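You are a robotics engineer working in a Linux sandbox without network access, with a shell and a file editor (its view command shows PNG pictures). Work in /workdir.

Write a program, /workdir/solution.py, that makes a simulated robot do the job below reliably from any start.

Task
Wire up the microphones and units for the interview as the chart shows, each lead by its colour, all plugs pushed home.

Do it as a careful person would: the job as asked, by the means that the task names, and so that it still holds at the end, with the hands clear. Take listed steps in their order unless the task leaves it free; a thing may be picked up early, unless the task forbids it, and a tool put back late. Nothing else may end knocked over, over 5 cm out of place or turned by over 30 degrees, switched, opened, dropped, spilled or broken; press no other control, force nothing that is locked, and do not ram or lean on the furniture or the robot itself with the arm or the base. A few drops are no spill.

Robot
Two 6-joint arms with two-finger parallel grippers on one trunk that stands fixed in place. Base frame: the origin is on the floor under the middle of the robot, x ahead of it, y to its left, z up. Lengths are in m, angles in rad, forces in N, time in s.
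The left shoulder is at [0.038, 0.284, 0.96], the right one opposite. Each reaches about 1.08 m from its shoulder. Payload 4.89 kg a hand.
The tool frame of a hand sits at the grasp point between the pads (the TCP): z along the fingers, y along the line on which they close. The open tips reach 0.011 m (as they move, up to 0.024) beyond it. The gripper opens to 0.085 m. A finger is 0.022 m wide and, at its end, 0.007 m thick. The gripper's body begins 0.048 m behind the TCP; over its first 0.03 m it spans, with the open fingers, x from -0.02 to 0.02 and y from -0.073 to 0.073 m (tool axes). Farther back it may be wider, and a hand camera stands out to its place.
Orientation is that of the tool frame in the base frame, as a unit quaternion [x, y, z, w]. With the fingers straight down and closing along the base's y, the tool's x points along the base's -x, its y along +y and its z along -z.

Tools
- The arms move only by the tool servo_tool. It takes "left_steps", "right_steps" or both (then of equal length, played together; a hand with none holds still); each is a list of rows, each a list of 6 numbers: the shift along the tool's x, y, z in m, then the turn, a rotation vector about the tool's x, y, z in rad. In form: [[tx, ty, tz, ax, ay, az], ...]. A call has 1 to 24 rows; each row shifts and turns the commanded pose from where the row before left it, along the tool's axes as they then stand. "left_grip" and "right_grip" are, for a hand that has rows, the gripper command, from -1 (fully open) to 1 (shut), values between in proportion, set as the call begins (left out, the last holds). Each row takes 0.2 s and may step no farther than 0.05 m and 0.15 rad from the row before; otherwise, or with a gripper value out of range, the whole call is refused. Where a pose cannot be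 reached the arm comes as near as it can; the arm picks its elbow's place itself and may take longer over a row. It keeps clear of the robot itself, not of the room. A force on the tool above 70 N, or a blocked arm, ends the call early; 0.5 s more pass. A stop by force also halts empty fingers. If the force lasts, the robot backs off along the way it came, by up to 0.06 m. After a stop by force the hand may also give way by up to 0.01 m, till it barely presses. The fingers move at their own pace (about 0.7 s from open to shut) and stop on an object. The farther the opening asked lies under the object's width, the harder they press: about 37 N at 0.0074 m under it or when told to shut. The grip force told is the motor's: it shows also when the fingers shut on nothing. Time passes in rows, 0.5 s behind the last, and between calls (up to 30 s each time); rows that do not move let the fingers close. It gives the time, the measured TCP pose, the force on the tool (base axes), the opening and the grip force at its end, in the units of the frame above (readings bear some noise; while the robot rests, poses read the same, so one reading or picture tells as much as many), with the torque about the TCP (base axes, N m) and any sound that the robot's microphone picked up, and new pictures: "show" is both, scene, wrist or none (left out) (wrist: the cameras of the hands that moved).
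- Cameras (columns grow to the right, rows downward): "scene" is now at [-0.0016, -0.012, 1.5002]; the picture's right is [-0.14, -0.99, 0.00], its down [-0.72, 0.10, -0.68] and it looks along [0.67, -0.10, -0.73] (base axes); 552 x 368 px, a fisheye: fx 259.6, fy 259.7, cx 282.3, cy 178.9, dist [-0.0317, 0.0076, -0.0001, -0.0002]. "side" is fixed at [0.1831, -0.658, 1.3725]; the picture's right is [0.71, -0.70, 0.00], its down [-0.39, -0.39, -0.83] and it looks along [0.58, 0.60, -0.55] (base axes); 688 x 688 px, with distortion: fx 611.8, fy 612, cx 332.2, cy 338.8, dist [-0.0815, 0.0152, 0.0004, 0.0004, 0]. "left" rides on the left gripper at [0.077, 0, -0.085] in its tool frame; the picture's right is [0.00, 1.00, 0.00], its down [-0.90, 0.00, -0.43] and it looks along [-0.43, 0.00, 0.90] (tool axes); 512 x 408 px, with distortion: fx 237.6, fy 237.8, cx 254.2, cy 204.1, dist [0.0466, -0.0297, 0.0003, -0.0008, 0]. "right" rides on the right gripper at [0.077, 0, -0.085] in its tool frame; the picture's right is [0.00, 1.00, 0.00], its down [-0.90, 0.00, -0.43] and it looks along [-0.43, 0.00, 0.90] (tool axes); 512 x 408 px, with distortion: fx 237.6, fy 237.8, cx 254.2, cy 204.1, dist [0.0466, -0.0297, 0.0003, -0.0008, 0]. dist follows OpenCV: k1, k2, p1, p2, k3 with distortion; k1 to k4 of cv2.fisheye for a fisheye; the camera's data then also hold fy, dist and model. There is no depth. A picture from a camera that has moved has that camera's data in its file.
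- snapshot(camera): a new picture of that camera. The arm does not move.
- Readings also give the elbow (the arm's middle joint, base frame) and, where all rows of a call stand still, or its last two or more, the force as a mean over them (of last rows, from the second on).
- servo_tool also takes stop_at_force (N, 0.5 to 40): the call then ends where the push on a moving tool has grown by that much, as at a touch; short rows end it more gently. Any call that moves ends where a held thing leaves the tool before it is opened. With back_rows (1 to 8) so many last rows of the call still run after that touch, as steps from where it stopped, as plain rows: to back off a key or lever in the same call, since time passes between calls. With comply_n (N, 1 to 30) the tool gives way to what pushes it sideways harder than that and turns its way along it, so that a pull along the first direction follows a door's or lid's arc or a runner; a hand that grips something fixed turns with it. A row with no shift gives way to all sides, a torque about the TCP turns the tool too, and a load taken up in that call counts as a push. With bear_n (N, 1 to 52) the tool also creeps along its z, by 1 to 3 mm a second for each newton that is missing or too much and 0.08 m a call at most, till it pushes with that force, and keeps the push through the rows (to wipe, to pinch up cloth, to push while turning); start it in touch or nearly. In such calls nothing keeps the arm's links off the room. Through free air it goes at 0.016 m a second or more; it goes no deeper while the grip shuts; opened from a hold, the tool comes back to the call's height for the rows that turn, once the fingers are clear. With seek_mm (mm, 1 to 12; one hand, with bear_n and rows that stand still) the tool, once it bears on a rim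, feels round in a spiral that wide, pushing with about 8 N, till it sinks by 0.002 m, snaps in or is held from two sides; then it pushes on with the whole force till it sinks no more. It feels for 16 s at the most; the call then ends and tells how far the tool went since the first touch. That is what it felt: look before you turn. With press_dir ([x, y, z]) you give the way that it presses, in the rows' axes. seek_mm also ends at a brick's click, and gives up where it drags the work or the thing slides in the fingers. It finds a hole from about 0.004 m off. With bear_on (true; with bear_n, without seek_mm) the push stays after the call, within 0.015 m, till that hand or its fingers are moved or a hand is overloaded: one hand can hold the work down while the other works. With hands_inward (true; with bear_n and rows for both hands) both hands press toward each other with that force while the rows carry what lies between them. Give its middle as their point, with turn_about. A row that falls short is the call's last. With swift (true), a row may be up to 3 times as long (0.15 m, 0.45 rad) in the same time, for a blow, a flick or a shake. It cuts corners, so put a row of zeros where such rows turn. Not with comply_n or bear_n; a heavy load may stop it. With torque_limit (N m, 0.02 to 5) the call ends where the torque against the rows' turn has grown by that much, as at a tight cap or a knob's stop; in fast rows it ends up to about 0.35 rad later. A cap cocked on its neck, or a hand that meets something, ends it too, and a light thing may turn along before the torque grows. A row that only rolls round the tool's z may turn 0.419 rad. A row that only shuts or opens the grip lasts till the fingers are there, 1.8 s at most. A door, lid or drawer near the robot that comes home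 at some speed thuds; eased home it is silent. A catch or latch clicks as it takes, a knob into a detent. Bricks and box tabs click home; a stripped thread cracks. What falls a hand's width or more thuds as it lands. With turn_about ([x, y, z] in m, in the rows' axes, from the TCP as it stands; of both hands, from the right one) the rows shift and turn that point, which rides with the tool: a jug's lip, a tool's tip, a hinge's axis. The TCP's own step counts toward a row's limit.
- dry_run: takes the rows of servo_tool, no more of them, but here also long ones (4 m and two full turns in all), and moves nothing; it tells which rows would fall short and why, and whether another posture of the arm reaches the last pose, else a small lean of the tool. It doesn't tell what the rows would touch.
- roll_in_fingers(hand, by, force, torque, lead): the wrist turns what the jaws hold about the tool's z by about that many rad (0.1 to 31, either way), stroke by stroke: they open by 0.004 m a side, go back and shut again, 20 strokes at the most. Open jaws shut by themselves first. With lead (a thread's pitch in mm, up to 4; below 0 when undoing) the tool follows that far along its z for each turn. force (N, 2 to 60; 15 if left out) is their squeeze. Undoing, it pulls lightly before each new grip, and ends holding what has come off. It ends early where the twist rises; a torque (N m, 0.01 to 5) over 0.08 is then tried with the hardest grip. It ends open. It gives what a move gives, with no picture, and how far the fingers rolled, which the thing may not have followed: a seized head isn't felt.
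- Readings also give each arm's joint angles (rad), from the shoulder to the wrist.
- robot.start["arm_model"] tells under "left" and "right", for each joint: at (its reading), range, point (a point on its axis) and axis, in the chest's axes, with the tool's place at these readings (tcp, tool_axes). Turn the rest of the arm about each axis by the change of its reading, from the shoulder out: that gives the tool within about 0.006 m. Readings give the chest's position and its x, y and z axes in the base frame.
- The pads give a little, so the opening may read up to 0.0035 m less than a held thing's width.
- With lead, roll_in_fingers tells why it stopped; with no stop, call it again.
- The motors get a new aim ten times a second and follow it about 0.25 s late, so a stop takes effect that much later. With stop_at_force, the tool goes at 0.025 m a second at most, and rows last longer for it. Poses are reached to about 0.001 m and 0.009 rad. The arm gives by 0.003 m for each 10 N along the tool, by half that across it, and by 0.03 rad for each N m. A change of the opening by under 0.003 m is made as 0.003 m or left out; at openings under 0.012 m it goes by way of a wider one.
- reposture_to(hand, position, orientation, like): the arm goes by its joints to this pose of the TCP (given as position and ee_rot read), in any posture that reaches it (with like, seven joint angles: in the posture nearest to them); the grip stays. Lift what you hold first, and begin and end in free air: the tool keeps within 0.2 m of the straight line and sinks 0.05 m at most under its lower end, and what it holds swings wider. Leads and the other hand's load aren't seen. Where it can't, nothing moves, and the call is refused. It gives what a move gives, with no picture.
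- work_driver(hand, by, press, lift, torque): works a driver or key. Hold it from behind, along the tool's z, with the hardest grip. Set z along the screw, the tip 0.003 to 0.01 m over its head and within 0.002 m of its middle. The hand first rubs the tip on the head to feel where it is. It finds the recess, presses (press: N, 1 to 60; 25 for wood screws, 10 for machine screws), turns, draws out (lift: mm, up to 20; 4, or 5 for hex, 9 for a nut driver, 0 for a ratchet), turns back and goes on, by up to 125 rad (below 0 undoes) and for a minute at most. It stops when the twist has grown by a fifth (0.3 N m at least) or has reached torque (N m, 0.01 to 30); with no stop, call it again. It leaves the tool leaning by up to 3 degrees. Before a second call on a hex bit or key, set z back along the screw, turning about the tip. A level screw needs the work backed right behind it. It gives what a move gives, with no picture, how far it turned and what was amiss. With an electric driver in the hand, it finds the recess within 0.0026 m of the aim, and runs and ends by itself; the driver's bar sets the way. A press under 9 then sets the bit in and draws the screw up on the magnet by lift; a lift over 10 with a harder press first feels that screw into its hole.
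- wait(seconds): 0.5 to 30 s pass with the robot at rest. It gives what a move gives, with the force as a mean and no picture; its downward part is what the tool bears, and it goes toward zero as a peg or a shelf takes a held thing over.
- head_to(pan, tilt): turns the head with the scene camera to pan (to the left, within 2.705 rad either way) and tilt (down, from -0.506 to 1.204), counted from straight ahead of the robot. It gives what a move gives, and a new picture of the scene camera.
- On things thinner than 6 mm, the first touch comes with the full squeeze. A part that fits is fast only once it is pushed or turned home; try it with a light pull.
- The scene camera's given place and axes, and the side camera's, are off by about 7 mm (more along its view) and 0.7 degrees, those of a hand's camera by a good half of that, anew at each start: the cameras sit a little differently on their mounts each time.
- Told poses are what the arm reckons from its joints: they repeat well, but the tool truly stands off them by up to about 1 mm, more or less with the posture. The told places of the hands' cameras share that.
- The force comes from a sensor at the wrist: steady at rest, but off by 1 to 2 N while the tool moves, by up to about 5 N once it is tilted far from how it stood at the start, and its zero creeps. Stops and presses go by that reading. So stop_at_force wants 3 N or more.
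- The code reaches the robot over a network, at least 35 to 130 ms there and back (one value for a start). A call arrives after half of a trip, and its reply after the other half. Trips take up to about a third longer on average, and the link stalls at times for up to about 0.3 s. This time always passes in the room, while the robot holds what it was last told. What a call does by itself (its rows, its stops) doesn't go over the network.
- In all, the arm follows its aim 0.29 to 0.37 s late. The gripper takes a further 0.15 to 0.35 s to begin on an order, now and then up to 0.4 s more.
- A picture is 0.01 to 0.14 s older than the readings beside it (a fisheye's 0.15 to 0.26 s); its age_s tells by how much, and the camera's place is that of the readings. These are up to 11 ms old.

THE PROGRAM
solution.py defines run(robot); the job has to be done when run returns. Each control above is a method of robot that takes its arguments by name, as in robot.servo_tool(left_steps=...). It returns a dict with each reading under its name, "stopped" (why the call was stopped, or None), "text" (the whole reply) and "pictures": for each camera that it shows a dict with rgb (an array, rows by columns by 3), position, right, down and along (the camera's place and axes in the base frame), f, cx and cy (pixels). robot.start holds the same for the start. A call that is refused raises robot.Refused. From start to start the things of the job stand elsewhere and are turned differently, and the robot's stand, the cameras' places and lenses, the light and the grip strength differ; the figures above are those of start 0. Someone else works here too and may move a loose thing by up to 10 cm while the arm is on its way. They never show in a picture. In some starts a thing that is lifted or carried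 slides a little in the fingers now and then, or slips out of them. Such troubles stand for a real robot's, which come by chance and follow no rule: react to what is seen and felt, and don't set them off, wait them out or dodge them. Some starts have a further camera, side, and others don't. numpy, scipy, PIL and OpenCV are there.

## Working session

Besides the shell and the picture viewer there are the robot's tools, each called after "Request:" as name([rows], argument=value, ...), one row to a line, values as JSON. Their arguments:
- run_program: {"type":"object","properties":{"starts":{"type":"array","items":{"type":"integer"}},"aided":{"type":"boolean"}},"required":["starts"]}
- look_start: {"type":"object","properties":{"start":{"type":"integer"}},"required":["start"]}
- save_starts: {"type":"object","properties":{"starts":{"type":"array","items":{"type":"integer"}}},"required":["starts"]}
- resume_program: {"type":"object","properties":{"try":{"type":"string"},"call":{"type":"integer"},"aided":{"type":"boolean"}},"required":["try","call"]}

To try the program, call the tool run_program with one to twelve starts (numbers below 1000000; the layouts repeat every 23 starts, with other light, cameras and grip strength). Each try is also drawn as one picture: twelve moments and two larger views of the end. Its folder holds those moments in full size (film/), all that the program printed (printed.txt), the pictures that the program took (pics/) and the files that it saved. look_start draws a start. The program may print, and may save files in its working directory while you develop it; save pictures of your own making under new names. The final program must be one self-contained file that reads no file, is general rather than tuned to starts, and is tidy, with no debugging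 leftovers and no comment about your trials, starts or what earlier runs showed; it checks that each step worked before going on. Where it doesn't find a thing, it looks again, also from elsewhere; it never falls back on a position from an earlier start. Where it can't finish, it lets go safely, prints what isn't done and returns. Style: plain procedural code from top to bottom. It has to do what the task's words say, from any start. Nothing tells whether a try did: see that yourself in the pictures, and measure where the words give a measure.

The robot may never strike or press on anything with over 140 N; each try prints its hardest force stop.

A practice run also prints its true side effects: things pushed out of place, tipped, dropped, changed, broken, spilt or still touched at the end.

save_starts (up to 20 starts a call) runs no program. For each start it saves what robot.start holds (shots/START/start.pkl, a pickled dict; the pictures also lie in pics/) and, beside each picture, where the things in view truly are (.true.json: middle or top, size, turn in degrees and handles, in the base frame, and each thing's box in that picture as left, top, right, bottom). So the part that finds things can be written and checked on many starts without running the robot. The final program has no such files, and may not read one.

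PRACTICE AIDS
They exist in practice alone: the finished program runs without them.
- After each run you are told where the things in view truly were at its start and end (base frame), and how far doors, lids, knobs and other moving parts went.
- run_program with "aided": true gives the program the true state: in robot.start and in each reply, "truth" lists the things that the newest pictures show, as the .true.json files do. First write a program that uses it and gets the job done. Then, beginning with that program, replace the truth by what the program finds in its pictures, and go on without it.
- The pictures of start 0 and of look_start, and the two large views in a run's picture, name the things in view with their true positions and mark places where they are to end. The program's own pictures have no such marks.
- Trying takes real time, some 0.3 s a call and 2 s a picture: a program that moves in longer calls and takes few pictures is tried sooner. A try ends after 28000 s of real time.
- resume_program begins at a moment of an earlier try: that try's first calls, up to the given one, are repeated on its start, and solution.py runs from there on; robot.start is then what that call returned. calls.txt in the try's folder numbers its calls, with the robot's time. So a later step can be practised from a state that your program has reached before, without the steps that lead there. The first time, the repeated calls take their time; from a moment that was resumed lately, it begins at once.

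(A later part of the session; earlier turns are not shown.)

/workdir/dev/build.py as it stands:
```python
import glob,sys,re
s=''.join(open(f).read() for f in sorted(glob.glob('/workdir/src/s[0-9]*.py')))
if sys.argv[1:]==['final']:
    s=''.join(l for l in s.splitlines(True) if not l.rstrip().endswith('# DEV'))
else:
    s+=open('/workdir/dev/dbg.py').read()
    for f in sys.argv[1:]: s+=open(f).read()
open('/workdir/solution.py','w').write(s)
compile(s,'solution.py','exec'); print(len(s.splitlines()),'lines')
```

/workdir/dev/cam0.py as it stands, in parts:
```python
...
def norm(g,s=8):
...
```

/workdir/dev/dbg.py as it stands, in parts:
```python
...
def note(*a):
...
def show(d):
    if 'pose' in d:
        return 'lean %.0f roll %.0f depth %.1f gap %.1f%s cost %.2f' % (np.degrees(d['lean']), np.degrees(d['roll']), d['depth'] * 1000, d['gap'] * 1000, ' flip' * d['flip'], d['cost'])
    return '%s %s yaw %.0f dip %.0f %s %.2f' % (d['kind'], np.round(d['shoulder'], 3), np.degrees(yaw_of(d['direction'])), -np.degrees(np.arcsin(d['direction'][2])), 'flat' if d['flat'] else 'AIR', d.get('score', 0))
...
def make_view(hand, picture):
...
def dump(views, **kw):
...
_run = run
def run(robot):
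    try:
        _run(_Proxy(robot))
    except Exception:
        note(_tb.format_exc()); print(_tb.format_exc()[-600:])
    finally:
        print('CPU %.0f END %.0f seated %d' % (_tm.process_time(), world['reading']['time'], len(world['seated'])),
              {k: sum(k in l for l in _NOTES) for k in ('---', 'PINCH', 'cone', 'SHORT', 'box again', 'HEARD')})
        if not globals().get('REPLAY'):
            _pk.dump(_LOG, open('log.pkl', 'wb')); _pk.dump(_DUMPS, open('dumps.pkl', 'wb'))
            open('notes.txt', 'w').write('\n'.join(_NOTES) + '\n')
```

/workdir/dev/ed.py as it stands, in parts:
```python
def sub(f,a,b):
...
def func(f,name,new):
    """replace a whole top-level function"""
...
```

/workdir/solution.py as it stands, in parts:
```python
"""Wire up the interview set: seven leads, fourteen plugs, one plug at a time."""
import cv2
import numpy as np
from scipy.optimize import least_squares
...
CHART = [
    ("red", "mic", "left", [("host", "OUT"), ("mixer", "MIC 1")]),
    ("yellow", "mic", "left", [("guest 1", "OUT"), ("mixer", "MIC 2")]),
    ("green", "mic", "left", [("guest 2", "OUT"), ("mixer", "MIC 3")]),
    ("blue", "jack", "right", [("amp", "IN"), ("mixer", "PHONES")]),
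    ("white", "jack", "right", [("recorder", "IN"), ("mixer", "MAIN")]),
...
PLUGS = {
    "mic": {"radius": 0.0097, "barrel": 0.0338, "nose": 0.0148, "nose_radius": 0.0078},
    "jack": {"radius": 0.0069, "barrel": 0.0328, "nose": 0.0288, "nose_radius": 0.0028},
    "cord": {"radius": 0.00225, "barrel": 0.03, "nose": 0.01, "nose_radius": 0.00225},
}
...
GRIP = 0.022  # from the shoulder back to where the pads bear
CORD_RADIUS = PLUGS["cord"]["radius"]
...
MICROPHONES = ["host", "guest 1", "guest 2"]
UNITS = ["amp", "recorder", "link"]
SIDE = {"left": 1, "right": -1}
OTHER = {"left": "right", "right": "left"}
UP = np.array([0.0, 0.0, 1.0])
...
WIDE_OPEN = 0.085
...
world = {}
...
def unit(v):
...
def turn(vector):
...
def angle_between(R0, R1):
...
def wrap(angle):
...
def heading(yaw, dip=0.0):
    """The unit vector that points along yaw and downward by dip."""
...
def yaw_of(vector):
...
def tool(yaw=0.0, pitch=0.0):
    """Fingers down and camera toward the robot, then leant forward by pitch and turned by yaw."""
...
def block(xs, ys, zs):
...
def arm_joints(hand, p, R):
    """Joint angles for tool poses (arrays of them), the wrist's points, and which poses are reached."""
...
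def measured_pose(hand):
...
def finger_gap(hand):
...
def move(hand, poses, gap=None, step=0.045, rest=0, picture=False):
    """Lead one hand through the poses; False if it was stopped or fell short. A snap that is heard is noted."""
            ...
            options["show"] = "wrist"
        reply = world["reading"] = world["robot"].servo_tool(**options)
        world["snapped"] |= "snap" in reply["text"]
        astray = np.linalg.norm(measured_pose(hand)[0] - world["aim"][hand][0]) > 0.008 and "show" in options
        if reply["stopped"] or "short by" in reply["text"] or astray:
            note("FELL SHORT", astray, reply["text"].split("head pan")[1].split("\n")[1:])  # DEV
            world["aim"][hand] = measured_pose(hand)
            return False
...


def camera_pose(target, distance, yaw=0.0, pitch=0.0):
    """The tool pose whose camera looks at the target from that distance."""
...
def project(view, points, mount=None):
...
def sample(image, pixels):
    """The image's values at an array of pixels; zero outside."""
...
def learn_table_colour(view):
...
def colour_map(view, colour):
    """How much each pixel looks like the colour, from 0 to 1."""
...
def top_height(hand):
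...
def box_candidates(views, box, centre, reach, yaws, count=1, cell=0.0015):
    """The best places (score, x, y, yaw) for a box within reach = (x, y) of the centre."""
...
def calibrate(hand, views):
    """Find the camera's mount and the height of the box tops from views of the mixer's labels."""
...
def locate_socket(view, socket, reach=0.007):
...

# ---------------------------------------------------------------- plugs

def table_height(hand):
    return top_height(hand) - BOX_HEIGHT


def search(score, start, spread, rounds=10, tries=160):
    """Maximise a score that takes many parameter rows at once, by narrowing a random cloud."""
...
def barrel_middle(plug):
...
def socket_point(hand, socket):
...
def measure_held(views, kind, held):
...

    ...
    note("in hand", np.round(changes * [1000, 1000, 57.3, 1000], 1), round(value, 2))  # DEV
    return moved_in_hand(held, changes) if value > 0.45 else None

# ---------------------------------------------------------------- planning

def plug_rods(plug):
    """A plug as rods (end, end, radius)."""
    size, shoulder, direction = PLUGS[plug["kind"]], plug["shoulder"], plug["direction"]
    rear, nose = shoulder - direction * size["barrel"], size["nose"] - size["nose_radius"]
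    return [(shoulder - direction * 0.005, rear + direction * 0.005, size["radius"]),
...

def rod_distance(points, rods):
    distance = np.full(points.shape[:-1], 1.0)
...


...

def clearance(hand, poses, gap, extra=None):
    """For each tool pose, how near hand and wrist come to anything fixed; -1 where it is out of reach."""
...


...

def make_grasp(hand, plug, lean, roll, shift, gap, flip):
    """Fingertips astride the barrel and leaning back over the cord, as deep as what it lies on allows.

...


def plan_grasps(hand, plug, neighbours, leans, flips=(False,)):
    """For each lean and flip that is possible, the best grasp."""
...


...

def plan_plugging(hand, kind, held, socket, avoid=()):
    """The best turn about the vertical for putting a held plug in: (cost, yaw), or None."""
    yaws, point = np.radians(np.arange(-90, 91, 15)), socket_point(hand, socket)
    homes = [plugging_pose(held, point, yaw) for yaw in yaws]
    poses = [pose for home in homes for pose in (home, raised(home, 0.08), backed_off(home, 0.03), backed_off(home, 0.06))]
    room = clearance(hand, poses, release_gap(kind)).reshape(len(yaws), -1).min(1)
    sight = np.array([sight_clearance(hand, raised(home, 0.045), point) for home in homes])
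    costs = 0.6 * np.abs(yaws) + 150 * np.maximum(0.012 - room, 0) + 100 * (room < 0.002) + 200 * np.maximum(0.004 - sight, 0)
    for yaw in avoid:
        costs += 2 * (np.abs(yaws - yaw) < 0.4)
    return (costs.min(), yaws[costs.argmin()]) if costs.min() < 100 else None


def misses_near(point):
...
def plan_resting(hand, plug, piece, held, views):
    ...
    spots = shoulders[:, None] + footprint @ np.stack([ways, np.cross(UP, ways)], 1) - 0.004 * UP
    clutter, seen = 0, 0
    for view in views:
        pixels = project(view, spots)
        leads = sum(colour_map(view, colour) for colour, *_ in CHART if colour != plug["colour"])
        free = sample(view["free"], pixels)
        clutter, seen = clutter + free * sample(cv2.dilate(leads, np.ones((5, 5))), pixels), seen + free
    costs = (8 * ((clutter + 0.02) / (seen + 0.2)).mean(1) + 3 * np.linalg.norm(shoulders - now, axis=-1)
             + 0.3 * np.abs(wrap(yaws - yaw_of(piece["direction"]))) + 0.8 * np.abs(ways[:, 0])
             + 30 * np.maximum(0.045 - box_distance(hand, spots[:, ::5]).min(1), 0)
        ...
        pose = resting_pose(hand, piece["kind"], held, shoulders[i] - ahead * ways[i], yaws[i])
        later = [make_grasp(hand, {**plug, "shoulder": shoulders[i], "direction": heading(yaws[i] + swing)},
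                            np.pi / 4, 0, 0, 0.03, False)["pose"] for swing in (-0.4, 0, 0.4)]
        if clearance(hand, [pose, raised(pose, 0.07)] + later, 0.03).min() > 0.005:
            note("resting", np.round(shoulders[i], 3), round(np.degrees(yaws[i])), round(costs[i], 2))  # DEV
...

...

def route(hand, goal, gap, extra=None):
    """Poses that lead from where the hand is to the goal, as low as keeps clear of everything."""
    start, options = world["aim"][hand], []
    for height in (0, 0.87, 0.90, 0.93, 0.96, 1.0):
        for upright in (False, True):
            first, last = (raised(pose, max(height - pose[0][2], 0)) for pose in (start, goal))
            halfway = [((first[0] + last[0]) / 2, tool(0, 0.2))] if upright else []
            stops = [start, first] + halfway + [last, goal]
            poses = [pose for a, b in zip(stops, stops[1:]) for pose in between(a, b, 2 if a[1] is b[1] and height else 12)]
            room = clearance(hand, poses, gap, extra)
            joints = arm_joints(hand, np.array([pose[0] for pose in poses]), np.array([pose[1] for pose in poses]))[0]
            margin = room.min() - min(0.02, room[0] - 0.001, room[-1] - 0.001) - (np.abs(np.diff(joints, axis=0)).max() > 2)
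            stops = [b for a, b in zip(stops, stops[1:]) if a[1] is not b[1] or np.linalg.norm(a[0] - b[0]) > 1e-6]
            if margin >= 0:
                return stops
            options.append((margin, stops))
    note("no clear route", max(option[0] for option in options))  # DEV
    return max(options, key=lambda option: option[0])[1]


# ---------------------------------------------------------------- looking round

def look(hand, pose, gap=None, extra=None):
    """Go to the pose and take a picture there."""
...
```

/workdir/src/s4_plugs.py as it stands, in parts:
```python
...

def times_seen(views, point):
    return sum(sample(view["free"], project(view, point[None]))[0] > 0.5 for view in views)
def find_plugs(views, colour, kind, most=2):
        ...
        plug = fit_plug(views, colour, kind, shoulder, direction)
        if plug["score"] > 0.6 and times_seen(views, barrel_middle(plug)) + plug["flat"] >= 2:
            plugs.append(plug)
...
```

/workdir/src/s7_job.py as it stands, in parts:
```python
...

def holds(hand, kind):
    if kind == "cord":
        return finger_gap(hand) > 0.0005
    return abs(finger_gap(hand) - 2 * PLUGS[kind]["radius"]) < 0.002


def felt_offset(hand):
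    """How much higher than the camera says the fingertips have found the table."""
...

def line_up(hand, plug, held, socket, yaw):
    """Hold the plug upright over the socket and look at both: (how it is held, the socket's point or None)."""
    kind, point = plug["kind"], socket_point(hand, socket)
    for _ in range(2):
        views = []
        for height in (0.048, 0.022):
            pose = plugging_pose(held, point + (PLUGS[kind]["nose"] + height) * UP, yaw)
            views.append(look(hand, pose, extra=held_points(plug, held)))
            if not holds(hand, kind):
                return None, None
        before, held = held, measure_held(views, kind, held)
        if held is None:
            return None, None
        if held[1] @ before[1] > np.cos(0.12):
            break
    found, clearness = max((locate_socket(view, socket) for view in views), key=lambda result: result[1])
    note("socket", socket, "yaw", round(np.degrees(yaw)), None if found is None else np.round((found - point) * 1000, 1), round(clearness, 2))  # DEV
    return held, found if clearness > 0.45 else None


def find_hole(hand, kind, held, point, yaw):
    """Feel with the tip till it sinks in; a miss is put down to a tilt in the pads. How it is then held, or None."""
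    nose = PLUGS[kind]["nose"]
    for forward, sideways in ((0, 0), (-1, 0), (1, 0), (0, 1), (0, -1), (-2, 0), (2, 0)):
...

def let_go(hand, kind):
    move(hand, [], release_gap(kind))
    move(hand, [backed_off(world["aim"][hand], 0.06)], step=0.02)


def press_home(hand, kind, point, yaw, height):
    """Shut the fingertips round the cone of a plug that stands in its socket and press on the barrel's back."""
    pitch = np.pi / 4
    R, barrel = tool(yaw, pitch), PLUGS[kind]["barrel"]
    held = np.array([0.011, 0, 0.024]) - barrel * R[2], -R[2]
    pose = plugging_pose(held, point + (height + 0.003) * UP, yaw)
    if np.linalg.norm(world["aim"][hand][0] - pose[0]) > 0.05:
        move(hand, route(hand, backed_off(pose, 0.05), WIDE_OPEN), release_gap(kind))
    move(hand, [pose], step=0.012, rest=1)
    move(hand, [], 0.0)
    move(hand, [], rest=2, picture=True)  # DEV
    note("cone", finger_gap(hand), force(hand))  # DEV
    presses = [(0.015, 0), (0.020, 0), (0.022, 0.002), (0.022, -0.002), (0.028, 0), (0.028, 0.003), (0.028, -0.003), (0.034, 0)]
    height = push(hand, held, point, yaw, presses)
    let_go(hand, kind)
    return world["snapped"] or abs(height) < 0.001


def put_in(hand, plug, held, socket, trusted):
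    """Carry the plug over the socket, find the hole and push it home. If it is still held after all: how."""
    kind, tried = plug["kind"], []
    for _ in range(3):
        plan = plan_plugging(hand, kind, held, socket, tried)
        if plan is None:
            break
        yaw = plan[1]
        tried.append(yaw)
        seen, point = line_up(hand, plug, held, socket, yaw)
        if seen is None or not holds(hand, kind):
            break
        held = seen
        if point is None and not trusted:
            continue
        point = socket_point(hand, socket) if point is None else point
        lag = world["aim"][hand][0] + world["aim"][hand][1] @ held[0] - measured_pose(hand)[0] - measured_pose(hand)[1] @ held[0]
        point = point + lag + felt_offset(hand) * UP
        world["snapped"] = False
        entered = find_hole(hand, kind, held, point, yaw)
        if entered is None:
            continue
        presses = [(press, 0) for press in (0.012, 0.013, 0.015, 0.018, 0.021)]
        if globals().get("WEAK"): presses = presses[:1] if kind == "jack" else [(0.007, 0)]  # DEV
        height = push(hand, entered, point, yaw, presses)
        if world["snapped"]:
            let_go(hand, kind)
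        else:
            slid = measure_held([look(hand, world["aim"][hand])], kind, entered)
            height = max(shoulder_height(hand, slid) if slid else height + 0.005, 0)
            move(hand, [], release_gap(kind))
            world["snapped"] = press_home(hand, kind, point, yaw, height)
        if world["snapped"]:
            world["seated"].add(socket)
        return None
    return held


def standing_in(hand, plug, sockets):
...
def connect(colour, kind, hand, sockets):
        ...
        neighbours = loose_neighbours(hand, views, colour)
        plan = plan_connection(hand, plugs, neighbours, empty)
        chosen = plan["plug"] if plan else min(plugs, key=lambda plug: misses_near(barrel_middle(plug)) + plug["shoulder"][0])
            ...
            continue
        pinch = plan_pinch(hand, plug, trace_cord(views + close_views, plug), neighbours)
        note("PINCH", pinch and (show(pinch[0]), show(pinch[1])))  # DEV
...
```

View /workdir/tmp/m.png

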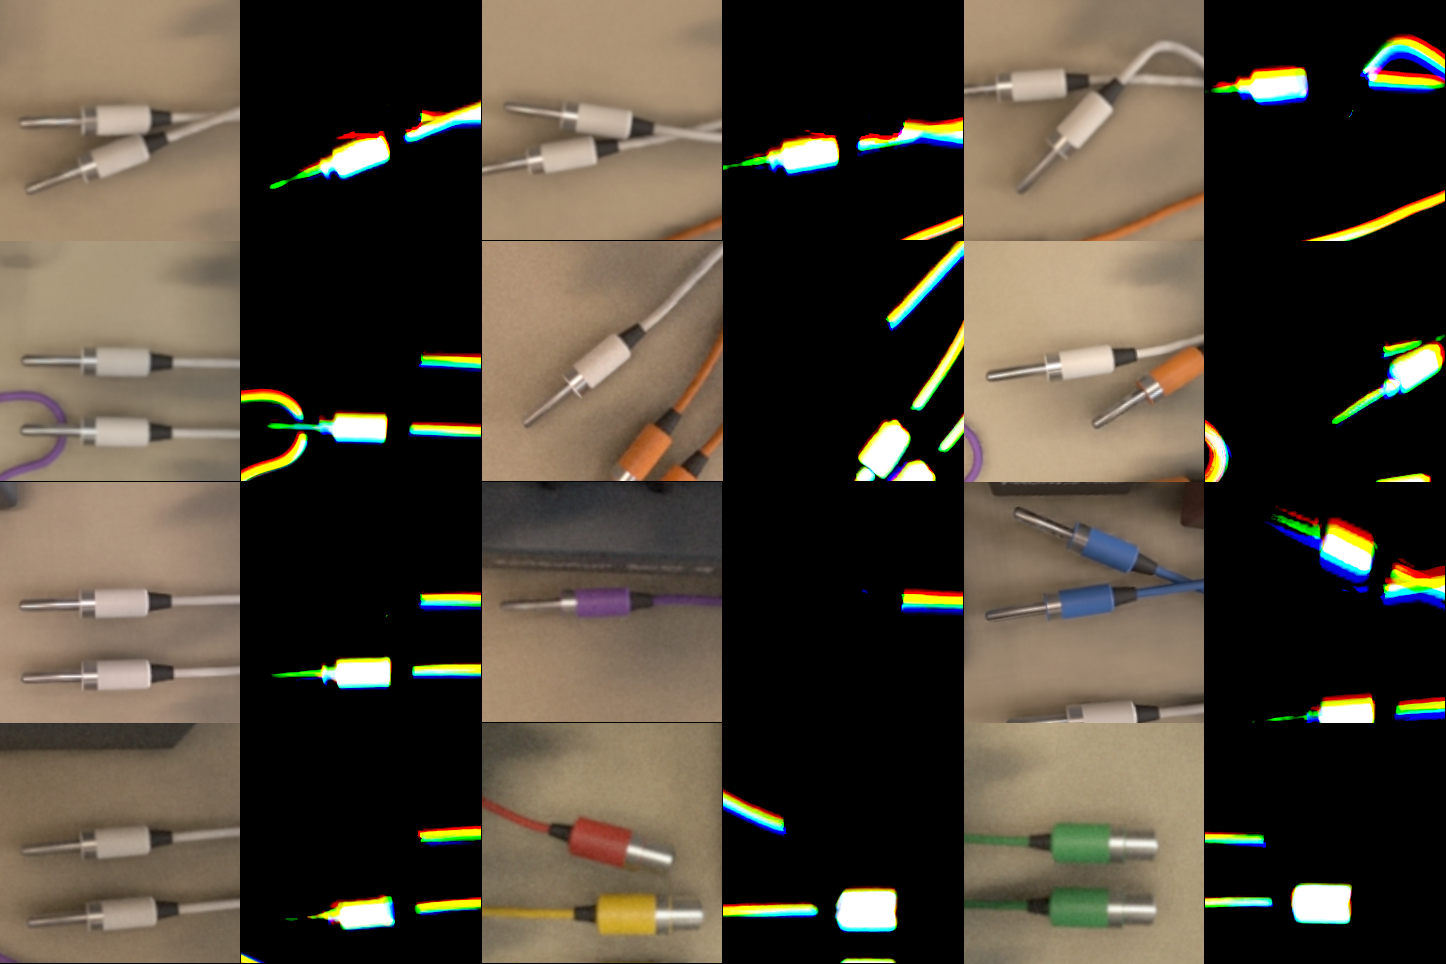

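```bash
cd /workdir && python3 - <<'EOF'
import sys; sys.path.insert(0,'dev')
from ed import *
func('s4','times_seen','''
def times_seen(views, points):
    return sum(sample(view["free"], project(view, points)) for view in views)
''')
sub('s4','''times_seen(views, barrel_middle(plug)) + plug["flat"] >= 2:''','''times_seen(views, barrel_middle(plug)[None])[0] + plug["flat"] > 1.5:''')
sub('s4','''    return moved_in_hand(held, changes) if value > 0.45 else None''','''    return moved_in_hand(held, changes - GLOSS_BIAS[kind]) if value > 0.45 else None''')
sub('s4','''# ---------------------------------------------------------------- plugs

''','''# ---------------------------------------------------------------- plugs

# Seen from close by, the shiny nose of a microphone plug seems to lie this much nearer to the camera than it does.
GLOSS_BIAS = {"mic": np.array([0, 0.0004, 0.02, 0]), "jack": np.zeros(4)}


''')

sub('s5','''def rod_distance(points, rods):''','''def arch_rods(hand):
    """Where cords are likely to stand: over the plugs that are in, and between them, the higher the nearer these are."""
    rods = []
    for *_, sockets in CHART:
        ends = [socket_point(hand, socket) for socket in sockets if socket in world["seated"]]
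        rods += [(end + 0.05 * UP, end + 0.10 * UP, 0.025) for end in ends]
        if len(ends) == 2:
            heights = (0.08, 0.14, 0.20) if np.linalg.norm(ends[0] - ends[1]) < 0.23 else (0.08,)
            rods += [(ends[0] + height * UP, ends[1] + height * UP, 0.055) for height in heights]
    return rods


def rod_distance(points, rods):''')
func('s5','clearance','''
def hand_spheres(hand, poses, gap, extra):
    """Hand, wrist and what is held as points and radii at each tool pose, and which poses are reached."""
    p, R = np.array([pose[0] for pose in poses]), np.array([pose[1] for pose in poses])
    local = gripper_points(gap) if extra is None else np.r_[gripper_points(gap), extra]
    _, wrist, reached = arm_joints(hand, p, R)
    body = p[:, None] - np.linspace(0.11, 0.27, 7)[:, None] * R[:, None, :, 2]
    points = np.concatenate([p[:, None] + local @ R.transpose(0, 2, 1), body, wrist], 1)
    return points, np.r_[np.zeros(len(local)), np.full(7, 0.042), np.full(3, 0.075)], reached


def clearance(hand, poses, gap, extra=None):
    """For each tool pose, how near hand and wrist come to anything fixed; -1 where it is out of reach."""
    points, radii, reached = hand_spheres(hand, poses, gap, extra)
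    table = points[..., 2] - table_height(hand) + 0.008
    distance = np.minimum.reduce([box_distance(hand, points), rod_distance(points, fixed_rods(hand)),
                                  room_distance(points), table])
    return np.where(reached, (distance - radii).min(1), -1)


def arch_depth(hand, poses, gap):
    """For each tool pose, how deep the hand is among the standing cords."""
    points, radii, _ = hand_spheres(hand, poses, gap, None)
    return np.maximum(radii - rod_distance(points, arch_rods(hand)), 0).max(1)
''')
func('s5','make_grasp','''
def make_grasp(hand, plug, lean, roll=0.0, shift=0.0, gap=0.03, flip=False, depth=0.009):
    """Fingertips astride the barrel and leaning back over the cord, as deep as what it lies on allows.

    The camera is above the plug, or behind it if the hand is flipped."""
    direction, middle, top = plug["direction"], barrel_middle(plug), top_height(hand)
    across = turn(roll * direction) @ unit(np.cross(UP, direction))
    above = np.cross(direction, across)
    x, z = np.cos(lean) * direction + np.sin(lean) * above, np.sin(lean) * direction - np.cos(lean) * above
    behind = 0.024 + 0.0115 * (np.radians(50) - lean)
    corner = plug["shoulder"] - behind * direction - (depth + 0.022 * np.sin(min(lean, 0))) * above + shift * across
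    pose = corner + 0.011 * x - 0.024 * z, np.c_[x, np.cross(z, x), z] * ([-1, -1, 1] if flip else 1)
    on_top = middle[2] > top and box_distance(hand, np.r_[middle[:2], top]) < 0.005
    floor = top + 0.003 if on_top else table_height(hand) + 0.001
    lack = max(floor - lowest_corner(pose, gap), 0) / max(above[2], 0.01)
    return {"pose": shifted(pose, lack * above), "gap": gap, "depth": depth - lack, "lean": lean, "roll": roll,
            "flip": flip, "approach": unit(above + UP - across * across[2]),
            "cost": 50 * abs(shift) + 0.3 * abs(roll) + 2 * abs(across[2])}
''')
func('s5','plan_grasps','''
def plan_grasps(hand, plug, neighbours, views, leans, flips=(False,)):
    """For each lean and flip that is possible, the best grasp; it is crowded if a pad would meet another plug or cord."""
    radius, best = PLUGS[plug["kind"]]["radius"], {}
    rods = [rod for other in neighbours for rod in plug_rods(other)]
    rolls = (0, -7, 7, -13, 13) + (() if plug["flat"] else (-30, 30, -60, 60, -90, 90, -135, 135, 180))
    for play, shifts, depths in ((0.010, (0, -0.002, 0.002), (0.009,)), (0.006, (0, -0.0015, 0.0015), (0.009, 0.005))):
        gap = 2 * radius + play + 0.004 * (plug["kind"] == "cord")
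        grasps = [make_grasp(hand, plug, np.radians(lean), np.radians(roll), shift, gap, flip, depth)
                  for lean in leans for roll in rolls for shift in shifts for flip in flips
                  for depth in depths[:1 if plug["flat"] else 2]]
        grasps = [grasp for grasp in grasps if grasp["depth"] > min(0.003, 0.5 * radius) and grasp["pose"][1][2, 2] < -0.5]
        if not grasps:
            continue
        room = np.minimum.reduce([clearance(hand, [shifted(g["pose"], back * g["approach"]) for g in grasps], gap)
                                  for back in (0, 0.05)])
        fingers = gripper_points(gap)
        pads = (fingers[:, 2] > 0) & (np.abs(fingers[:, 1]) < gap / 2 + 0.0075)
        swept = block(np.linspace(-0.0095, 0.0095, 6), np.outer((-1, 1), np.linspace(radius + 0.002, gap / 2 + 0.005, 4)).ravel(),
                      np.linspace(0.005, 0.0225, 6))
        cords = np.sort(clutter(views, np.array([g["pose"][0] + swept @ g["pose"][1].T for g in grasps])))[:, -3:].mean(1)
        for grasp, free, cord in zip(grasps, room, cords):
            near = rod_distance(grasp["pose"][0] + fingers @ grasp["pose"][1].T, rods)
            grasp["crowded"] = bool(cord > 0.5 or near[pads].min() < -0.001)
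            grasp["cost"] += (200 * max(0.007 - free, 0) + 150 * max(0.002 - near[pads].min(), 0) + 40 * max(-near.min(), 0)
                              + 60 * (0.010 - play) + 150 * max(min(0.0058, radius) - grasp["depth"], 0)
                              + cord + 3 * grasp["crowded"])
            key = grasp["lean"], grasp["flip"]
            if free > 0.0025 and grasp["cost"] < best.get(key, {"cost": np.inf})["cost"]:
                best[key] = grasp
    return list(best.values())
''')
func('s5','plan_plugging','''
def plan_plugging(hand, kind, held, socket, avoid=()):
    """The best turn about the vertical for putting a held plug in: (cost, yaw), or None."""
    yaws, point = np.radians(np.arange(-90, 91, 15)), socket_point(hand, socket)
    homes = [plugging_pose(held, point, yaw) for yaw in yaws]
    poses = [pose for home in homes for pose in [home, raised(home, 0.08)] + [backed_off(home, d) for d in (0.03, 0.06, RETREAT)]]
    room = clearance(hand, poses, release_gap(kind)).reshape(len(yaws), -1).min(1)
    sight = np.array([sight_clearance(hand, raised(home, 0.045), point) for home in homes])
    costs = 0.6 * np.abs(yaws) + 150 * np.maximum(0.012 - room, 0) + 100 * (room < 0.002) + 200 * np.maximum(0.004 - sight, 0)
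    for yaw in avoid:
        costs += 2 * (np.abs(yaws - yaw) < 0.4)
    return (costs.min(), yaws[costs.argmin()]) if costs.min() < 100 else None
''')
sub('s5','''# ---------------------------------------------------------------- planning

''','''# ---------------------------------------------------------------- planning

RETREAT = 0.13  # how far the hand draws back along its fingers from a plug that is in, to be out of the cords


''')
func('s5','plan_connection','''
def plan_connection(hand, plug, neighbours, sockets, views):
    """Choose grasp and socket together; None if the plug cannot be taken in a way that can be put in."""
    if misses_near(barrel_middle(plug)) >= 2:
        return None
    views, plans = [without(view, plug_rods(plug), 0.0012) for view in views], []
    for grasp in plan_grasps(hand, plug, neighbours, views, (45, 52, 38, 31, 24)):
        for order, socket in enumerate(sockets):
            plugging = plan_plugging(hand, plug["kind"], in_hand(plug, grasp["pose"]), socket)
            if plugging:
                cost = grasp["cost"] + plugging[0] + 2 * abs(grasp["lean"] - np.pi / 4) + 2 * order
                plans.append({"cost": cost, "grasp": grasp, "socket": socket})
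    return min(plans, key=lambda plan: plan["cost"], default=None)


def choose_plug(hand, plugs, neighbours, sockets, views):
    """The plug to deal with first: rather the one nearer the boxes, since the other may be dragged toward them."""
    def cost(plug):
        middle = barrel_middle(plug)
        plan = plan_connection(hand, plug, [other for other in plugs if other is not plug] + neighbours, sockets, views)
        effort = plan["cost"] if plan else 1.5 if box_distance(hand, middle) < 0.05 else 5
        return effort + 1.5 * any(barrel_middle(other)[0] > middle[0] for other in plugs) + 2 * misses_near(middle)

    return min(plugs, key=cost) if len(plugs) > 1 else plugs[0]


def without_lead(views, plug, cord):
    rods = [(a, b, CORD_RADIUS + 0.001) for a, b in zip(cord, cord[1:])]
    return [without(view, plug_rods(plug) + rods, 0.0012) for view in views]
''')
func('s5','plan_pinch','''
def plan_pinch(hand, plug, cord, neighbours, views):
    """Any grip on the plug, or on the cord as close to it as may be, to move it by: (piece, grasp) or None."""
    pieces = [(0.0, plug)]
    for i in range(2, len(cord) - 1):
        direction = unit(cord[i - 1] - cord[i + 1])
        flat = cord[i, 2] < table_height(hand) + 0.005
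        point = np.r_[cord[i, :2], table_height(hand) + CORD_RADIUS] if flat else cord[i]
        direction = unit(direction * [1, 1, 0]) if flat else direction
        pieces.append((0.3 + 0.1 * i, {"kind": "cord", "shoulder": point + GRIP * direction, "direction": direction,
                                       "flat": flat, "ahead": 0.008 * i + 0.05}))
    best, least = None, np.inf
    for cost, piece in pieces:
        cost += 1.5 * misses_near(barrel_middle(piece))
        if cost < least:
            for grasp in plan_grasps(hand, piece, neighbours, views, (0, 20, 40, -20), (False, True)):
                total = cost + grasp["cost"] + 0.5 * abs(grasp["lean"]) + 0.2 * angle_between(grasp["pose"][1], tool())
                if total < least:
                    best, least = (piece, grasp), total
    return best
''')
sub('s5','''    clutter, seen = 0, 0
    for view in views:
        pixels = project(view, spots)
        leads = sum(colour_map(view, colour) for colour, *_ in CHART if colour != plug["colour"])
        free = sample(view["free"], pixels)
        clutter, seen = clutter + free * sample(cv2.dilate(leads, np.ones((5, 5))), pixels), seen + free
    costs = (8 * ((clutter + 0.02) / (seen + 0.2)).mean(1) + 3 * np.linalg.norm(shoulders - now, axis=-1)
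''','''    costs = (12 * clutter(views, spots).mean(1) + (times_seen(views, spots) < 1.5).mean(1)
             + 3 * np.linalg.norm(shoulders - now, axis=-1) + 1.0 * (np.linalg.norm(shoulders - plug["shoulder"], axis=-1) < 0.03)
''')
sub('s5','''        later = [make_grasp(hand, {**plug, "shoulder": shoulders[i], "direction": heading(yaws[i] + swing)},
                            np.pi / 4, 0, 0, 0.03, False)["pose"] for swing in (-0.4, 0, 0.4)]
''','''        later = [make_grasp(hand, {**plug, "shoulder": shoulders[i], "direction": heading(yaws[i] + swing)}, np.pi / 4)["pose"]
                 for swing in (-0.4, 0, 0.4)]
''')
func('s5','route','''
def route(hand, goal, gap, extra=None):
    """Poses that lead from where the hand is to the goal: as low as keeps clear, and in front of the standing cords."""
    start, options, x = world["aim"][hand], [], world["boxes"]["mixer"][0]
    for height, front, upright in product((0, 0.87, 0.90, 0.93, 0.96, 1.0), (2, x - 0.07, x - 0.13), (False, True)):
        first, last = ((np.array([min(p[0], front), p[1], max(p[2], height)]), R) for p, R in (start, goal))
        if front < 2 and front >= max(start[0][0], goal[0][0]):
            continue
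        halfway = [((first[0] + last[0]) / 2, tool(0, 0.2))] if upright else []
        stops = [start, first] + halfway + [last, goal]
        legs = [(a, b) for a, b in zip(stops, stops[1:]) if a[1] is not b[1] or np.linalg.norm(a[0] - b[0]) > 1e-6]
        poses = [start] + [pose for a, b in legs for pose in between(a, b)]
        room, depth = clearance(hand, poses, gap, extra), arch_depth(hand, poses, gap)
        joints = arm_joints(hand, np.array([pose[0] for pose in poses]), np.array([pose[1] for pose in poses]))[0]
        fault = (20 * max(min(0.02, room[0] - 0.001, room[-1] - 0.001) - room.min(), 0)
                 + 20 * (np.abs(np.diff(joints, axis=0)).max(initial=0) > 2)
                 + max(depth.max() - max(depth[0], depth[-1]) - 0.005, 0))
        if fault == 0:
            return [b for _, b in legs]
        options.append((fault + 0.1 * max(height - 0.87, 0), [b for _, b in legs]))
    note("no clear route", round(min(option[0] for option in options), 3))  # DEV
    return min(options, key=lambda option: option[0])[1]
''')
func('s5','between','''
def between(start, end):
    """Poses a few centimetres apart that follow the start on the straight way to the end."""
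    w = Rotation.from_matrix(start[1].T @ end[1]).as_rotvec()
    count = int(min(max(np.linalg.norm(end[0] - start[0]) / 0.025, np.linalg.norm(w) / 0.16), 14)) + 1
    return [(start[0] + (end[0] - start[0]) * t, start[1] @ turn(w * t)) for t in np.arange(1, count + 1) / count]
''')
sub('s1','import cv2\n','from itertools import product\n\nimport cv2\n')
sub('s1','''        reply = world["reading"] = world["robot"].servo_tool(**options)
''','''        try:
            reply = world["reading"] = world["robot"].servo_tool(**options)
        except world["robot"].Refused:
            world["aim"][hand] = measured_pose(hand)
            return False
''')
EOF
cat > src/s6_look.py <<'EOF'


# ---------------------------------------------------------------- looking round

def look(hand, poses, gap=None):
    """Go through the poses and take a picture at the last."""
    if not move(hand, poses, gap, picture=True):
        move(hand, [], rest=2)
        world["reading"] = {**world["reading"], **world["robot"].snapshot(camera=hand)}
    return make_view(hand, world["reading"]["pictures"][hand])


def look_at(hand, target, choices):
    """A picture of the target with the hand open, from the first (distance, yaw, pitch) that is clear."""
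    poses = [camera_pose(target, *choice) for choice in choices]
    hidden = np.array([sight_clearance(hand, pose, target) < 0.002 for pose in poses])
    faults = 10 * np.maximum(0.015 - clearance(hand, poses, WIDE_OPEN), 0) + arch_depth(hand, poses, WIDE_OPEN) + 0.03 * hidden
    return look(hand, route(hand, poses[np.argmin(faults + 0.0005 * np.arange(len(poses)))], WIDE_OPEN), WIDE_OPEN)


def park(hand):
    pose = np.array([0.58, world["boxes"]["mixer"][1] + 0.42 * SIDE[hand], 1.05]), tool()
    if np.linalg.norm(world["aim"][hand][0] - pose[0]) > 0.01:
        move(hand, route(hand, pose, WIDE_OPEN), WIDE_OPEN)


def sharpen_box(views, box, place):
    return box_candidates(views, box, np.array(place), (0.012, 0.012),
                          place[2] + np.radians(np.arange(-6, 6.1, 1.0)), cell=0.001)[0]


def find_mixer():
    views = []
    for x, y, z in ((0.76, 0.25, 1.02), (0.80, 0.16, 1.04), (0.68, 0.18, 1.08)):
        for hand in SIDE:
            views.append(look(hand, [(np.array([x, y * SIDE[hand] - 0.02, z]), tool())], WIDE_OPEN))
            if hand not in world["table colour"]:
                learn_table_colour(views[-1])
        score, *place = box_candidates(views, "mixer", np.array([0.85, -0.02]), (0.17, 0.25),
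                                       np.radians(np.arange(-35, 36, 2.5)), cell=0.002)[0]
        note("mixer", score, place)  # DEV
        if score > 0.74:
            world["boxes"]["mixer"] = place
            return True
    return False


def calibrate_hand(hand):
    """Look at the mixer from several sides to learn how the hand's camera is mounted, and where the mixer stands."""
    s = SIDE[hand]
    for _ in range(3):
        target = np.r_[world["boxes"]["mixer"][:2], top_height(hand)]
        views = [look_at(hand, target, [(0.23, 0, 0.12)])]
        place = box_candidates(views, "mixer", target, (0.12, 0.12), np.radians(np.arange(-35, 36, 2.5)), cell=0.002)[0][1:]
        world["boxes"]["mixer"] = align_sockets(views, sharpen_box(views, "mixer", place)[1:])
        target[:2] = world["boxes"]["mixer"][:2]
        for choice in ((0.2, -0.8 * s, 0.15), (0.16, -0.3 * s, 0.6), (0.2, 0.7 * s, 0.3), (0.15, 0.1 * s, 0.25)):
            views.append(look_at(hand, target + [0.01, 0, 0], [choice]))
        if calibrate(hand, views):
            place = align_sockets(views, sharpen_box(views[:2], "mixer", world["boxes"]["mixer"])[1:])
            world["boxes"]["mixer"] = sharpen_box(views[:2], "mixer", place)[1:]
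            return True
    return False


def find_boxes(hand):
    """Find the microphones (left hand) or the units (right hand) beside the mixer."""
    x, y, _ = world["boxes"]["mixer"]
    centre = np.array([x + 0.08, y + 0.33 * SIDE[hand], top_height(hand)])
    yaws, views = np.radians(np.arange(-48, 49, 6)), []
    for shift, distance, pitch in ((0.07, 0.30, 0.15), (-0.07, 0.30, 0.15), (0, 0.36, 0.05), (0.13, 0.28, 0.3)):
        views.append(look_at(hand, centre + [0, shift * SIDE[hand], 0], [(distance, 0, pitch)]))
        if len(views) < 2:
            continue
        if hand == "left":
            found = box_candidates(views, "host", centre, (0.18, 0.19), yaws, count=3)
            found = dict(zip(MICROPHONES, sorted(found, key=lambda f: f[2])))
        else:
            found = {box: box_candidates(views, box, centre, (0.18, 0.19), yaws)[0] for box in UNITS}
        note("boxes", {k: np.round(v, 3) for k, v in found.items()})  # DEV
        if min(f[0] for f in found.values()) > (0.86 if len(views) < 4 else 0.75):
            for box, f in found.items():
                world["boxes"][box] = sharpen_box(views, box, f[1:])[1:]
            return True
    return False


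def find_box_again(hand, box):
    """Look whether a box has been moved, and where to; the views are returned."""
    x, y, yaw = known = world["boxes"][box]
    target = np.array([x, y, top_height(hand)])
    choices = [(0.32, 0, 0.1), (0.32, 0, 0.25), (0.36, 0, 0.25), (0.36, 0, 0.4), (0.40, 0, 0.4)]
    views = [look_at(hand, target + [0, shift, 0.002], choices) for shift in (-0.05, 0.05)]
    there = sharpen_box(views, box, known)
    others = [place for name, place in world["boxes"].items() if name != box]
    moved = [found for found in box_candidates(views, box, target, (0.12, 0.12), yaw + np.radians(np.arange(-40, 41, 4)), count=3)
             if all(np.hypot(found[1] - other[0], found[2] - other[1]) > 0.04 for other in others)]
    note("box again", box, np.round(known, 3), np.round(there, 3), np.round(moved, 3).tolist())  # DEV
    if moved and moved[0][0] > max(there[0] + 0.08, 0.65):
        there = sharpen_box(views, box, moved[0][1:])
    if there[0] > 0.65:
        world["boxes"][box] = there[1:]
    return views


def look_for_plugs(hand, colour, kind, wanted):
    """Pairs of views from above: where the lead was last seen, at what may be a plug, then all over the table.

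    Gives the plugs and the views of the pair that showed them best."""
    x, y, _ = world["boxes"]["mixer"]
    sides = (0.0, 0.22, 0.42) if colour == "purple" else (0.22, 0.42, 0.0)
    spots = [(x + ahead, y + side * SIDE[hand]) for ahead in (-0.04, 0.08) for side in sides]
    if colour in world["last seen"]:
        spots.insert(0, world["last seen"][colour][:2])
    best, most, visited = ([], []), 0, []
    while spots and len(visited) < (3 if most > 0.6 else 9):
        spot = spots.pop(0)
        target = np.array([np.clip(spot[0] + 0.02, x - 0.04, x + 0.10), spot[1], table_height(hand)])
        if any(np.linalg.norm(target - other) < 0.05 for other in visited):
            continue
        visited.append(target)
        views = [look_at(hand, target + [0, shift, 0], [(distance, 0, pitch + more) for distance, more in
                                                        ((0.32, 0), (0.35, 0.1), (0.38, 0.2), (0.42, 0.3))])
                 for shift, pitch in ((-0.04, 0.15), (0.04, 0.0))]
        plugs = find_plugs(views, colour, kind, wanted)
        clear = [plug for plug in plugs if plug["score"] > 0.8]
        if len(clear) == wanted:
            return clear, views
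        spots = [plug["shoulder"][:2] for plug in plugs if plug["score"] <= 0.8] + spots
        if sum(plug["score"] ** 2 for plug in clear or plugs) > most:
            best, most = (clear or plugs, views), sum(plug["score"] ** 2 for plug in clear or plugs)
    return best


def look_closely(hand, plug):
    """See a plug from its side and from above: the plug as it now lies (None if it is gone) and the views."""
    middle, along = barrel_middle(plug), wrap(yaw_of(plug["direction"]) + np.pi)
    sides = sorted((wrap(along + np.pi / 2), wrap(along - np.pi / 2)), key=abs)
    views = [look_at(hand, middle, [(distance, yaw, pitch) for distance in (0.19, 0.24, 0.3) for pitch in pitches for yaw in yaws])
             for pitches, yaws in (((0.25, 0.05, -0.15), sides), ((-0.35, -0.15, 0.05), (along, wrap(along + np.pi), 0)))]
    near = [seen for seen in find_plugs(views, plug["colour"], plug["kind"])
            if np.linalg.norm(barrel_middle(seen) - middle) < 0.03 and seen["score"] > 0.7]
    seen = min(near, key=lambda seen: np.linalg.norm(barrel_middle(seen) - middle), default=None)
    note("close look", seen and (np.round((seen["shoulder"] - plug["shoulder"]) * 1000, 1), show(seen)))  # DEV
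    return seen, views


def check_plugs(hand):
    """Look at the sockets that this hand has filled; one that shows no plug from any side counts as empty again."""
    views = []
    for colour, kind, its_hand, sockets in CHART:
        for socket in sockets:
            if its_hand != hand or socket not in world["seated"]:
                continue
            for yaw in (0, 0.5, -0.5, None):
                if views and stands_in(views, colour, kind, socket):
                    break
                if yaw is None:
                    views += find_box_again(hand, socket[0])
                else:
                    choices = [(distance, yaw, pitch) for distance in (0.28, 0.33, 0.38) for pitch in (0.4, 0.55)]
                    views.append(look_at(hand, socket_point(hand, socket) + 0.02 * UP, choices))
            if not stands_in(views, colour, kind, socket):
                note("GONE", socket)  # DEV
                world["seated"].remove(socket)
EOF
python3 - <<'EOF'
import sys; sys.path.insert(0,'/workdir/dev')
from ed import *
func('s7','holds','''
def holds(hand, kind):
    """Whether the fingers stand as wide apart as the thing is thick, so that they hold it alone and squarely."""
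    if kind == "cord":
        return 0.0005 < finger_gap(hand) < 0.0055
    return abs(finger_gap(hand) - 2 * PLUGS[kind]["radius"]) < 0.001
''')
func('s7','line_up','''
def line_up(hand, plug, held, socket, yaw):
    """Bring the plug upright over the socket from the front and look at both: (how it is held, the socket's point or None)."""
    kind, point = plug["kind"], socket_point(hand, socket)
    heights = PLUGS[kind]["nose"] + np.array([0.048, 0.022])
    before = shifted(plugging_pose(held, point + heights[0] * UP, yaw), -0.07 * heading(yaw))
    if not move(hand, route(hand, before, finger_gap(hand), held_points(plug, held))):
        return None, None
    for _ in range(2):
        views = []
        for height in heights:
            views.append(look(hand, [plugging_pose(held, point + height * UP, yaw)]))
            if not holds(hand, kind):
                return None, None
        thought, held = held, measure_held(views, kind, held)
        if held is None:
            return None, None
        if held[1] @ thought[1] > np.cos(0.12):
            break
    found, clearness = max((locate_socket(view, socket, world["boxes"][socket[0]]) for view in views), key=lambda result: result[1])
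    note("socket", socket, "yaw", round(np.degrees(yaw)), None if found is None else np.round((found - point) * 1000, 1), round(clearness, 2))  # DEV
    return held, found if clearness > 0.45 else None
''')
func('s7','let_go','''
def let_go(hand, kind):
    """Open the fingers a little and draw them out from among the cords; gives the view from there."""
    move(hand, [], release_gap(kind))
    move(hand, [backed_off(world["aim"][hand], 0.04)], step=0.02)
    return look(hand, [backed_off(world["aim"][hand], RETREAT - 0.04)])
''')
func('s7','press_home','''
def press_home(hand, kind, point, yaw, height):
    """Shut the fingertips round the cone of a plug that stands in its socket and press on the barrel's back.

    Tells whether it snapped in or is down on the box."""
    R, barrel = tool(yaw, np.pi / 4), PLUGS[kind]["barrel"]
    held = np.array([0.011, 0, 0.024]) - barrel * R[2], -R[2]
    pose = plugging_pose(held, point + (height + 0.003) * UP, yaw)
    if np.linalg.norm(world["aim"][hand][0] - pose[0]) > 0.05:
        move(hand, route(hand, backed_off(pose, RETREAT), WIDE_OPEN), release_gap(kind))
    move(hand, [pose], release_gap(kind), step=0.012, rest=1)
    move(hand, [], 0.0)
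    move(hand, [], rest=2)
    note("cone", finger_gap(hand), force(hand))  # DEV
    if not 0.003 < finger_gap(hand) < 2 * PLUGS[kind]["radius"] + 0.001:
        return False
    presses = [(0.015, 0), (0.020, 0), (0.022, 0.002), (0.022, -0.002), (0.028, 0), (0.028, 0.003), (0.028, -0.003), (0.034, 0)]
    height = push(hand, held, point, yaw, presses)
    return world["snapped"] or abs(height) < 0.001


def finish(hand, plug, socket, home):
    """Let go of a plug, and count its socket as filled if it went home and is seen to stand there."""
    view = let_go(hand, plug["kind"])
    if stands_in([view], plug["colour"], plug["kind"], socket) and home or world["snapped"]:
        world["seated"].add(socket)
''')
func('s7','put_in','''
def put_in(hand, plug, held, socket, trusted):
    """Carry the plug over the socket, find the hole and push it home. If it is still held after all: how."""
    kind, tried = plug["kind"], []
    for _ in range(2):
        plan = plan_plugging(hand, kind, held, socket, tried)
        if plan is None:
            break
        yaw = plan[1]
        tried.append(yaw)
        seen, found = line_up(hand, plug, held, socket, yaw)
        held = seen or held
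        if seen is not None and (found is not None or trusted):
            (aim, aim_axes), (p, R) = world["aim"][hand], measured_pose(hand)
            lag = aim - p + (aim_axes - R) @ held[0]
            point = (socket_point(hand, socket) if found is None else found) + lag + felt_offset(hand) * UP
            world["snapped"] = False
            entered = find_hole(hand, kind, held, point, yaw)
            if entered is not None:
                finish(hand, plug, socket, push_home(hand, kind, entered, point, yaw))
                return None
        if box_distance(hand, measured_pose(hand)[0] * [1, 1, 0]) < 0.06:
            move(hand, [shifted(world["aim"][hand], 0.02 * UP - 0.08 * heading(yaw))], step=0.025)
        if seen is None or found is not None:
            break
    return held


def push_home(hand, kind, held, point, yaw):
    """Push a plug whose tip is in the hole; if it slides in the fingers instead, press on its back."""
    height = push(hand, held, point, yaw, [(press, 0) for press in (0.012, 0.013, 0.015, 0.018, 0.021)])
    if world["snapped"]:
        return True
    slid = measure_held([look(hand, [])], kind, held)
    height = max(shoulder_height(hand, slid) if slid else height + 0.005, 0)
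    move(hand, [], release_gap(kind))
    return press_home(hand, kind, point, yaw, height)
''')
func('s7','connect','''
def on_a_socket(hand, plug):
    """Whether a plug stands upright with its nose below the top of the boxes, as in a socket."""
    above = plug["shoulder"][2] - top_height(hand)
    return plug["direction"][2] < -0.9 and -0.008 < above < PLUGS[plug["kind"]]["nose"] - 0.004


def connect(colour, kind, hand, sockets):
    """Put both plugs of one lead in; one that lies badly is first laid somewhere better."""
    doubts, shifts = [], 0
    for _ in range(10):
        empty = [socket for socket in sockets if socket not in world["seated"]]
        if not empty:
            return
        note("---", colour, empty)  # DEV
        plugs, views = look_for_plugs(hand, colour, kind, len(empty))
        note("plugs", [show(plug) for plug in plugs])  # DEV
        if not plugs:
            return
        world["last seen"][colour] = np.mean([barrel_middle(plug) for plug in plugs], 0)
        neighbours = loose_neighbours(hand, views, colour)
        upright = [plug for plug in plugs if on_a_socket(hand, plug)]
        chosen = upright[0] if upright else choose_plug(hand, plugs, neighbours, empty, views)
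        neighbours += [plug for plug in plugs if plug is not chosen]
        plug, close_views = look_closely(hand, chosen)
        views += close_views
        if plug is None:
            world["misses"].append(barrel_middle(chosen))
            continue
        if on_a_socket(hand, plug):
            socket = standing_in(hand, plug, empty)
            plan = socket and plan_plugging(hand, kind, (np.array([0.012, 0, 0.036]), unit([1, 0, 1])), socket)
            note("UPRIGHT", socket)  # DEV
            if plan:
                point, world["snapped"] = socket_point(hand, socket), False
                home = press_home(hand, kind, point + felt_offset(hand) * UP, plan[1], (plug["shoulder"] - point)[2])
                finish(hand, plug, socket, home)
            else:
                for box, _ in sockets:
                    find_box_again(hand, box)
            continue
        dump(hand=hand, plug=plug, neighbours=neighbours, empty=empty, views=views)  # DEV
        plan = plan_connection(hand, plug, neighbours, empty, views)
        if plan is None or plan["grasp"]["crowded"] and shifts < 3:
            cord = trace_cord(views, plug)
            views = without_lead(views, plug, cord)
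            pinch = plan_pinch(hand, plug, cord, neighbours, views)
            note("PINCH", plan and show(plan["grasp"]), pinch and (show(pinch[0]), show(pinch[1])))  # DEV
            if pinch and not (plan and pinch[1]["crowded"]):
                shifts += 1
                held = take(hand, *pinch)
                if held is not None:
                    put_down(hand, plug, pinch[0], held, views)
                continue
        if plan is None:
            world["misses"].append(barrel_middle(plug))
            continue
        note("plan", plan["socket"], show(plan["grasp"]), round(plan["cost"], 2))  # DEV
        held = take(hand, plug, plan["grasp"])
        if held is not None:
            held = put_in(hand, plug, held, plan["socket"], plan["socket"] in doubts)
        if held is not None:
            put_down(hand, plug, plug, held, [without(view, plug_rods(plug), 0.0012) for view in views])
            find_box_again(hand, plan["socket"][0])
            doubts.append(plan["socket"])
''')
func('s7','run','''
def run(robot):
    world.clear()
    world.update({"robot": robot, "reading": robot.start, "random": np.random.default_rng(0), "mount": {}, "top": {},
                  "table colour": {}, "boxes": {}, "seated": set(), "last seen": {}, "misses": [], "snapped": False,
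                  "touches": {hand: [] for hand in SIDE}})
    world["aim"] = {hand: measured_pose(hand) for hand in SIDE}
    if not find_mixer():
        print("Not done: the mixer was not found, so nothing is wired.")
        return
    hands = []
    for hand in ("right", "left"):
        park(OTHER[hand])
        if calibrate_hand(hand) and find_boxes(hand):
            hands.insert(0, hand)
    for _ in range(3):
        for hand in hands:
            park(OTHER[hand])
            for colour, kind, its_hand, sockets in CHART:
                if its_hand == hand:
                    connect(colour, kind, hand, sockets)
        for hand in reversed(hands):
            park(OTHER[hand])
            check_plugs(hand)
        if len(world["seated"]) == 2 * len(CHART):
            break
        world["misses"].clear()
    for hand in SIDE:
        park(hand)
    for colour, _, _, sockets in CHART:
        for box, label in sockets:
            if (box, label) not in world["seated"]:
                print(f"Not done: the {colour} lead is not in {box} {label}.")
''')
EOF
sed -i "s/' flip' \* d\['flip'\], d\['cost'\])/' flip' * d['flip'] + ' CROWDED' * d.get('crowded', False), d['cost'])/; s/('---', 'PINCH', 'cone', 'SHORT', 'box again', 'HEARD')/('---', 'PINCH', 'cone', 'SHORT', 'box again', 'HEARD', 'GONE', 'UPRIGHT', 'no clear')/" dev/dbg.py
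python3 dev/build.py && python3 -m pyflakes solution.py 2>&1 | head; sed -n '/^def finish/,/^def standing_in/p' src/s7_job.py
```

```text
1676 lines
python3.13: No module named pyflakes
def finish(hand, plug, socket, home):
    """Let go of a plug, and count its socket as filled if it went home and is seen to stand there."""
    view = let_go(hand, plug["kind"])
    if stands_in([view], plug["colour"], plug["kind"], socket) and home or world["snapped"]:
        world["seated"].add(socket)


def put_in(hand, plug, held, socket, trusted):
    """Carry the plug over the socket, find the hole and push it home. If it is still held after all: how."""
    kind, tried = plug["kind"], []
    for _ in range(2):
        plan = plan_plugging(hand, kind, held, socket, tried)
        if plan is None:
            break
        yaw = plan[1]
        tried.append(yaw)
        seen, found = line_up(hand, plug, held, socket, yaw)
        held = seen or held
        if seen is not None and (found is not None or trusted):
            (aim, aim_axes), (p, R) = world["aim"][hand], measured_pose(hand)
            lag = aim - p + (aim_axes - R) @ held[0]
            point = (socket_point(hand, socket) if found is None else found) + lag + felt_offset(hand) * UP
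            world["snapped"] = False
            entered = find_hole(hand, kind, held, point, yaw)
            if entered is not None:
                finish(hand, plug, socket, push_home(hand, kind, entered, point, yaw))
                return None
        if box_distance(hand, measured_pose(hand)[0] * [1, 1, 0]) < 0.06:
            move(hand, [shifted(world["aim"][hand], 0.02 * UP - 0.08 * heading(yaw))], step=0.025)
        if seen is None or found is not None:
            break
    return held


def push_home(hand, kind, held, point, yaw):
    """Push a plug whose tip is in the hole; if it slides in the fingers instead, press on its back."""
    height = push(hand, held, point, yaw, [(press, 0) for press in (0.012, 0.013, 0.015, 0.018, 0.021)])
    if world["snapped"]:
        return True
    slid = measure_held([look(hand, [])], kind, held)
    height = max(shoulder_height(hand, slid) if slid else height + 0.005, 0)
    move(hand, [], release_gap(kind))
    return press_home(hand, kind, point, yaw, height)


def standing_in(hand, plug, sockets):
```

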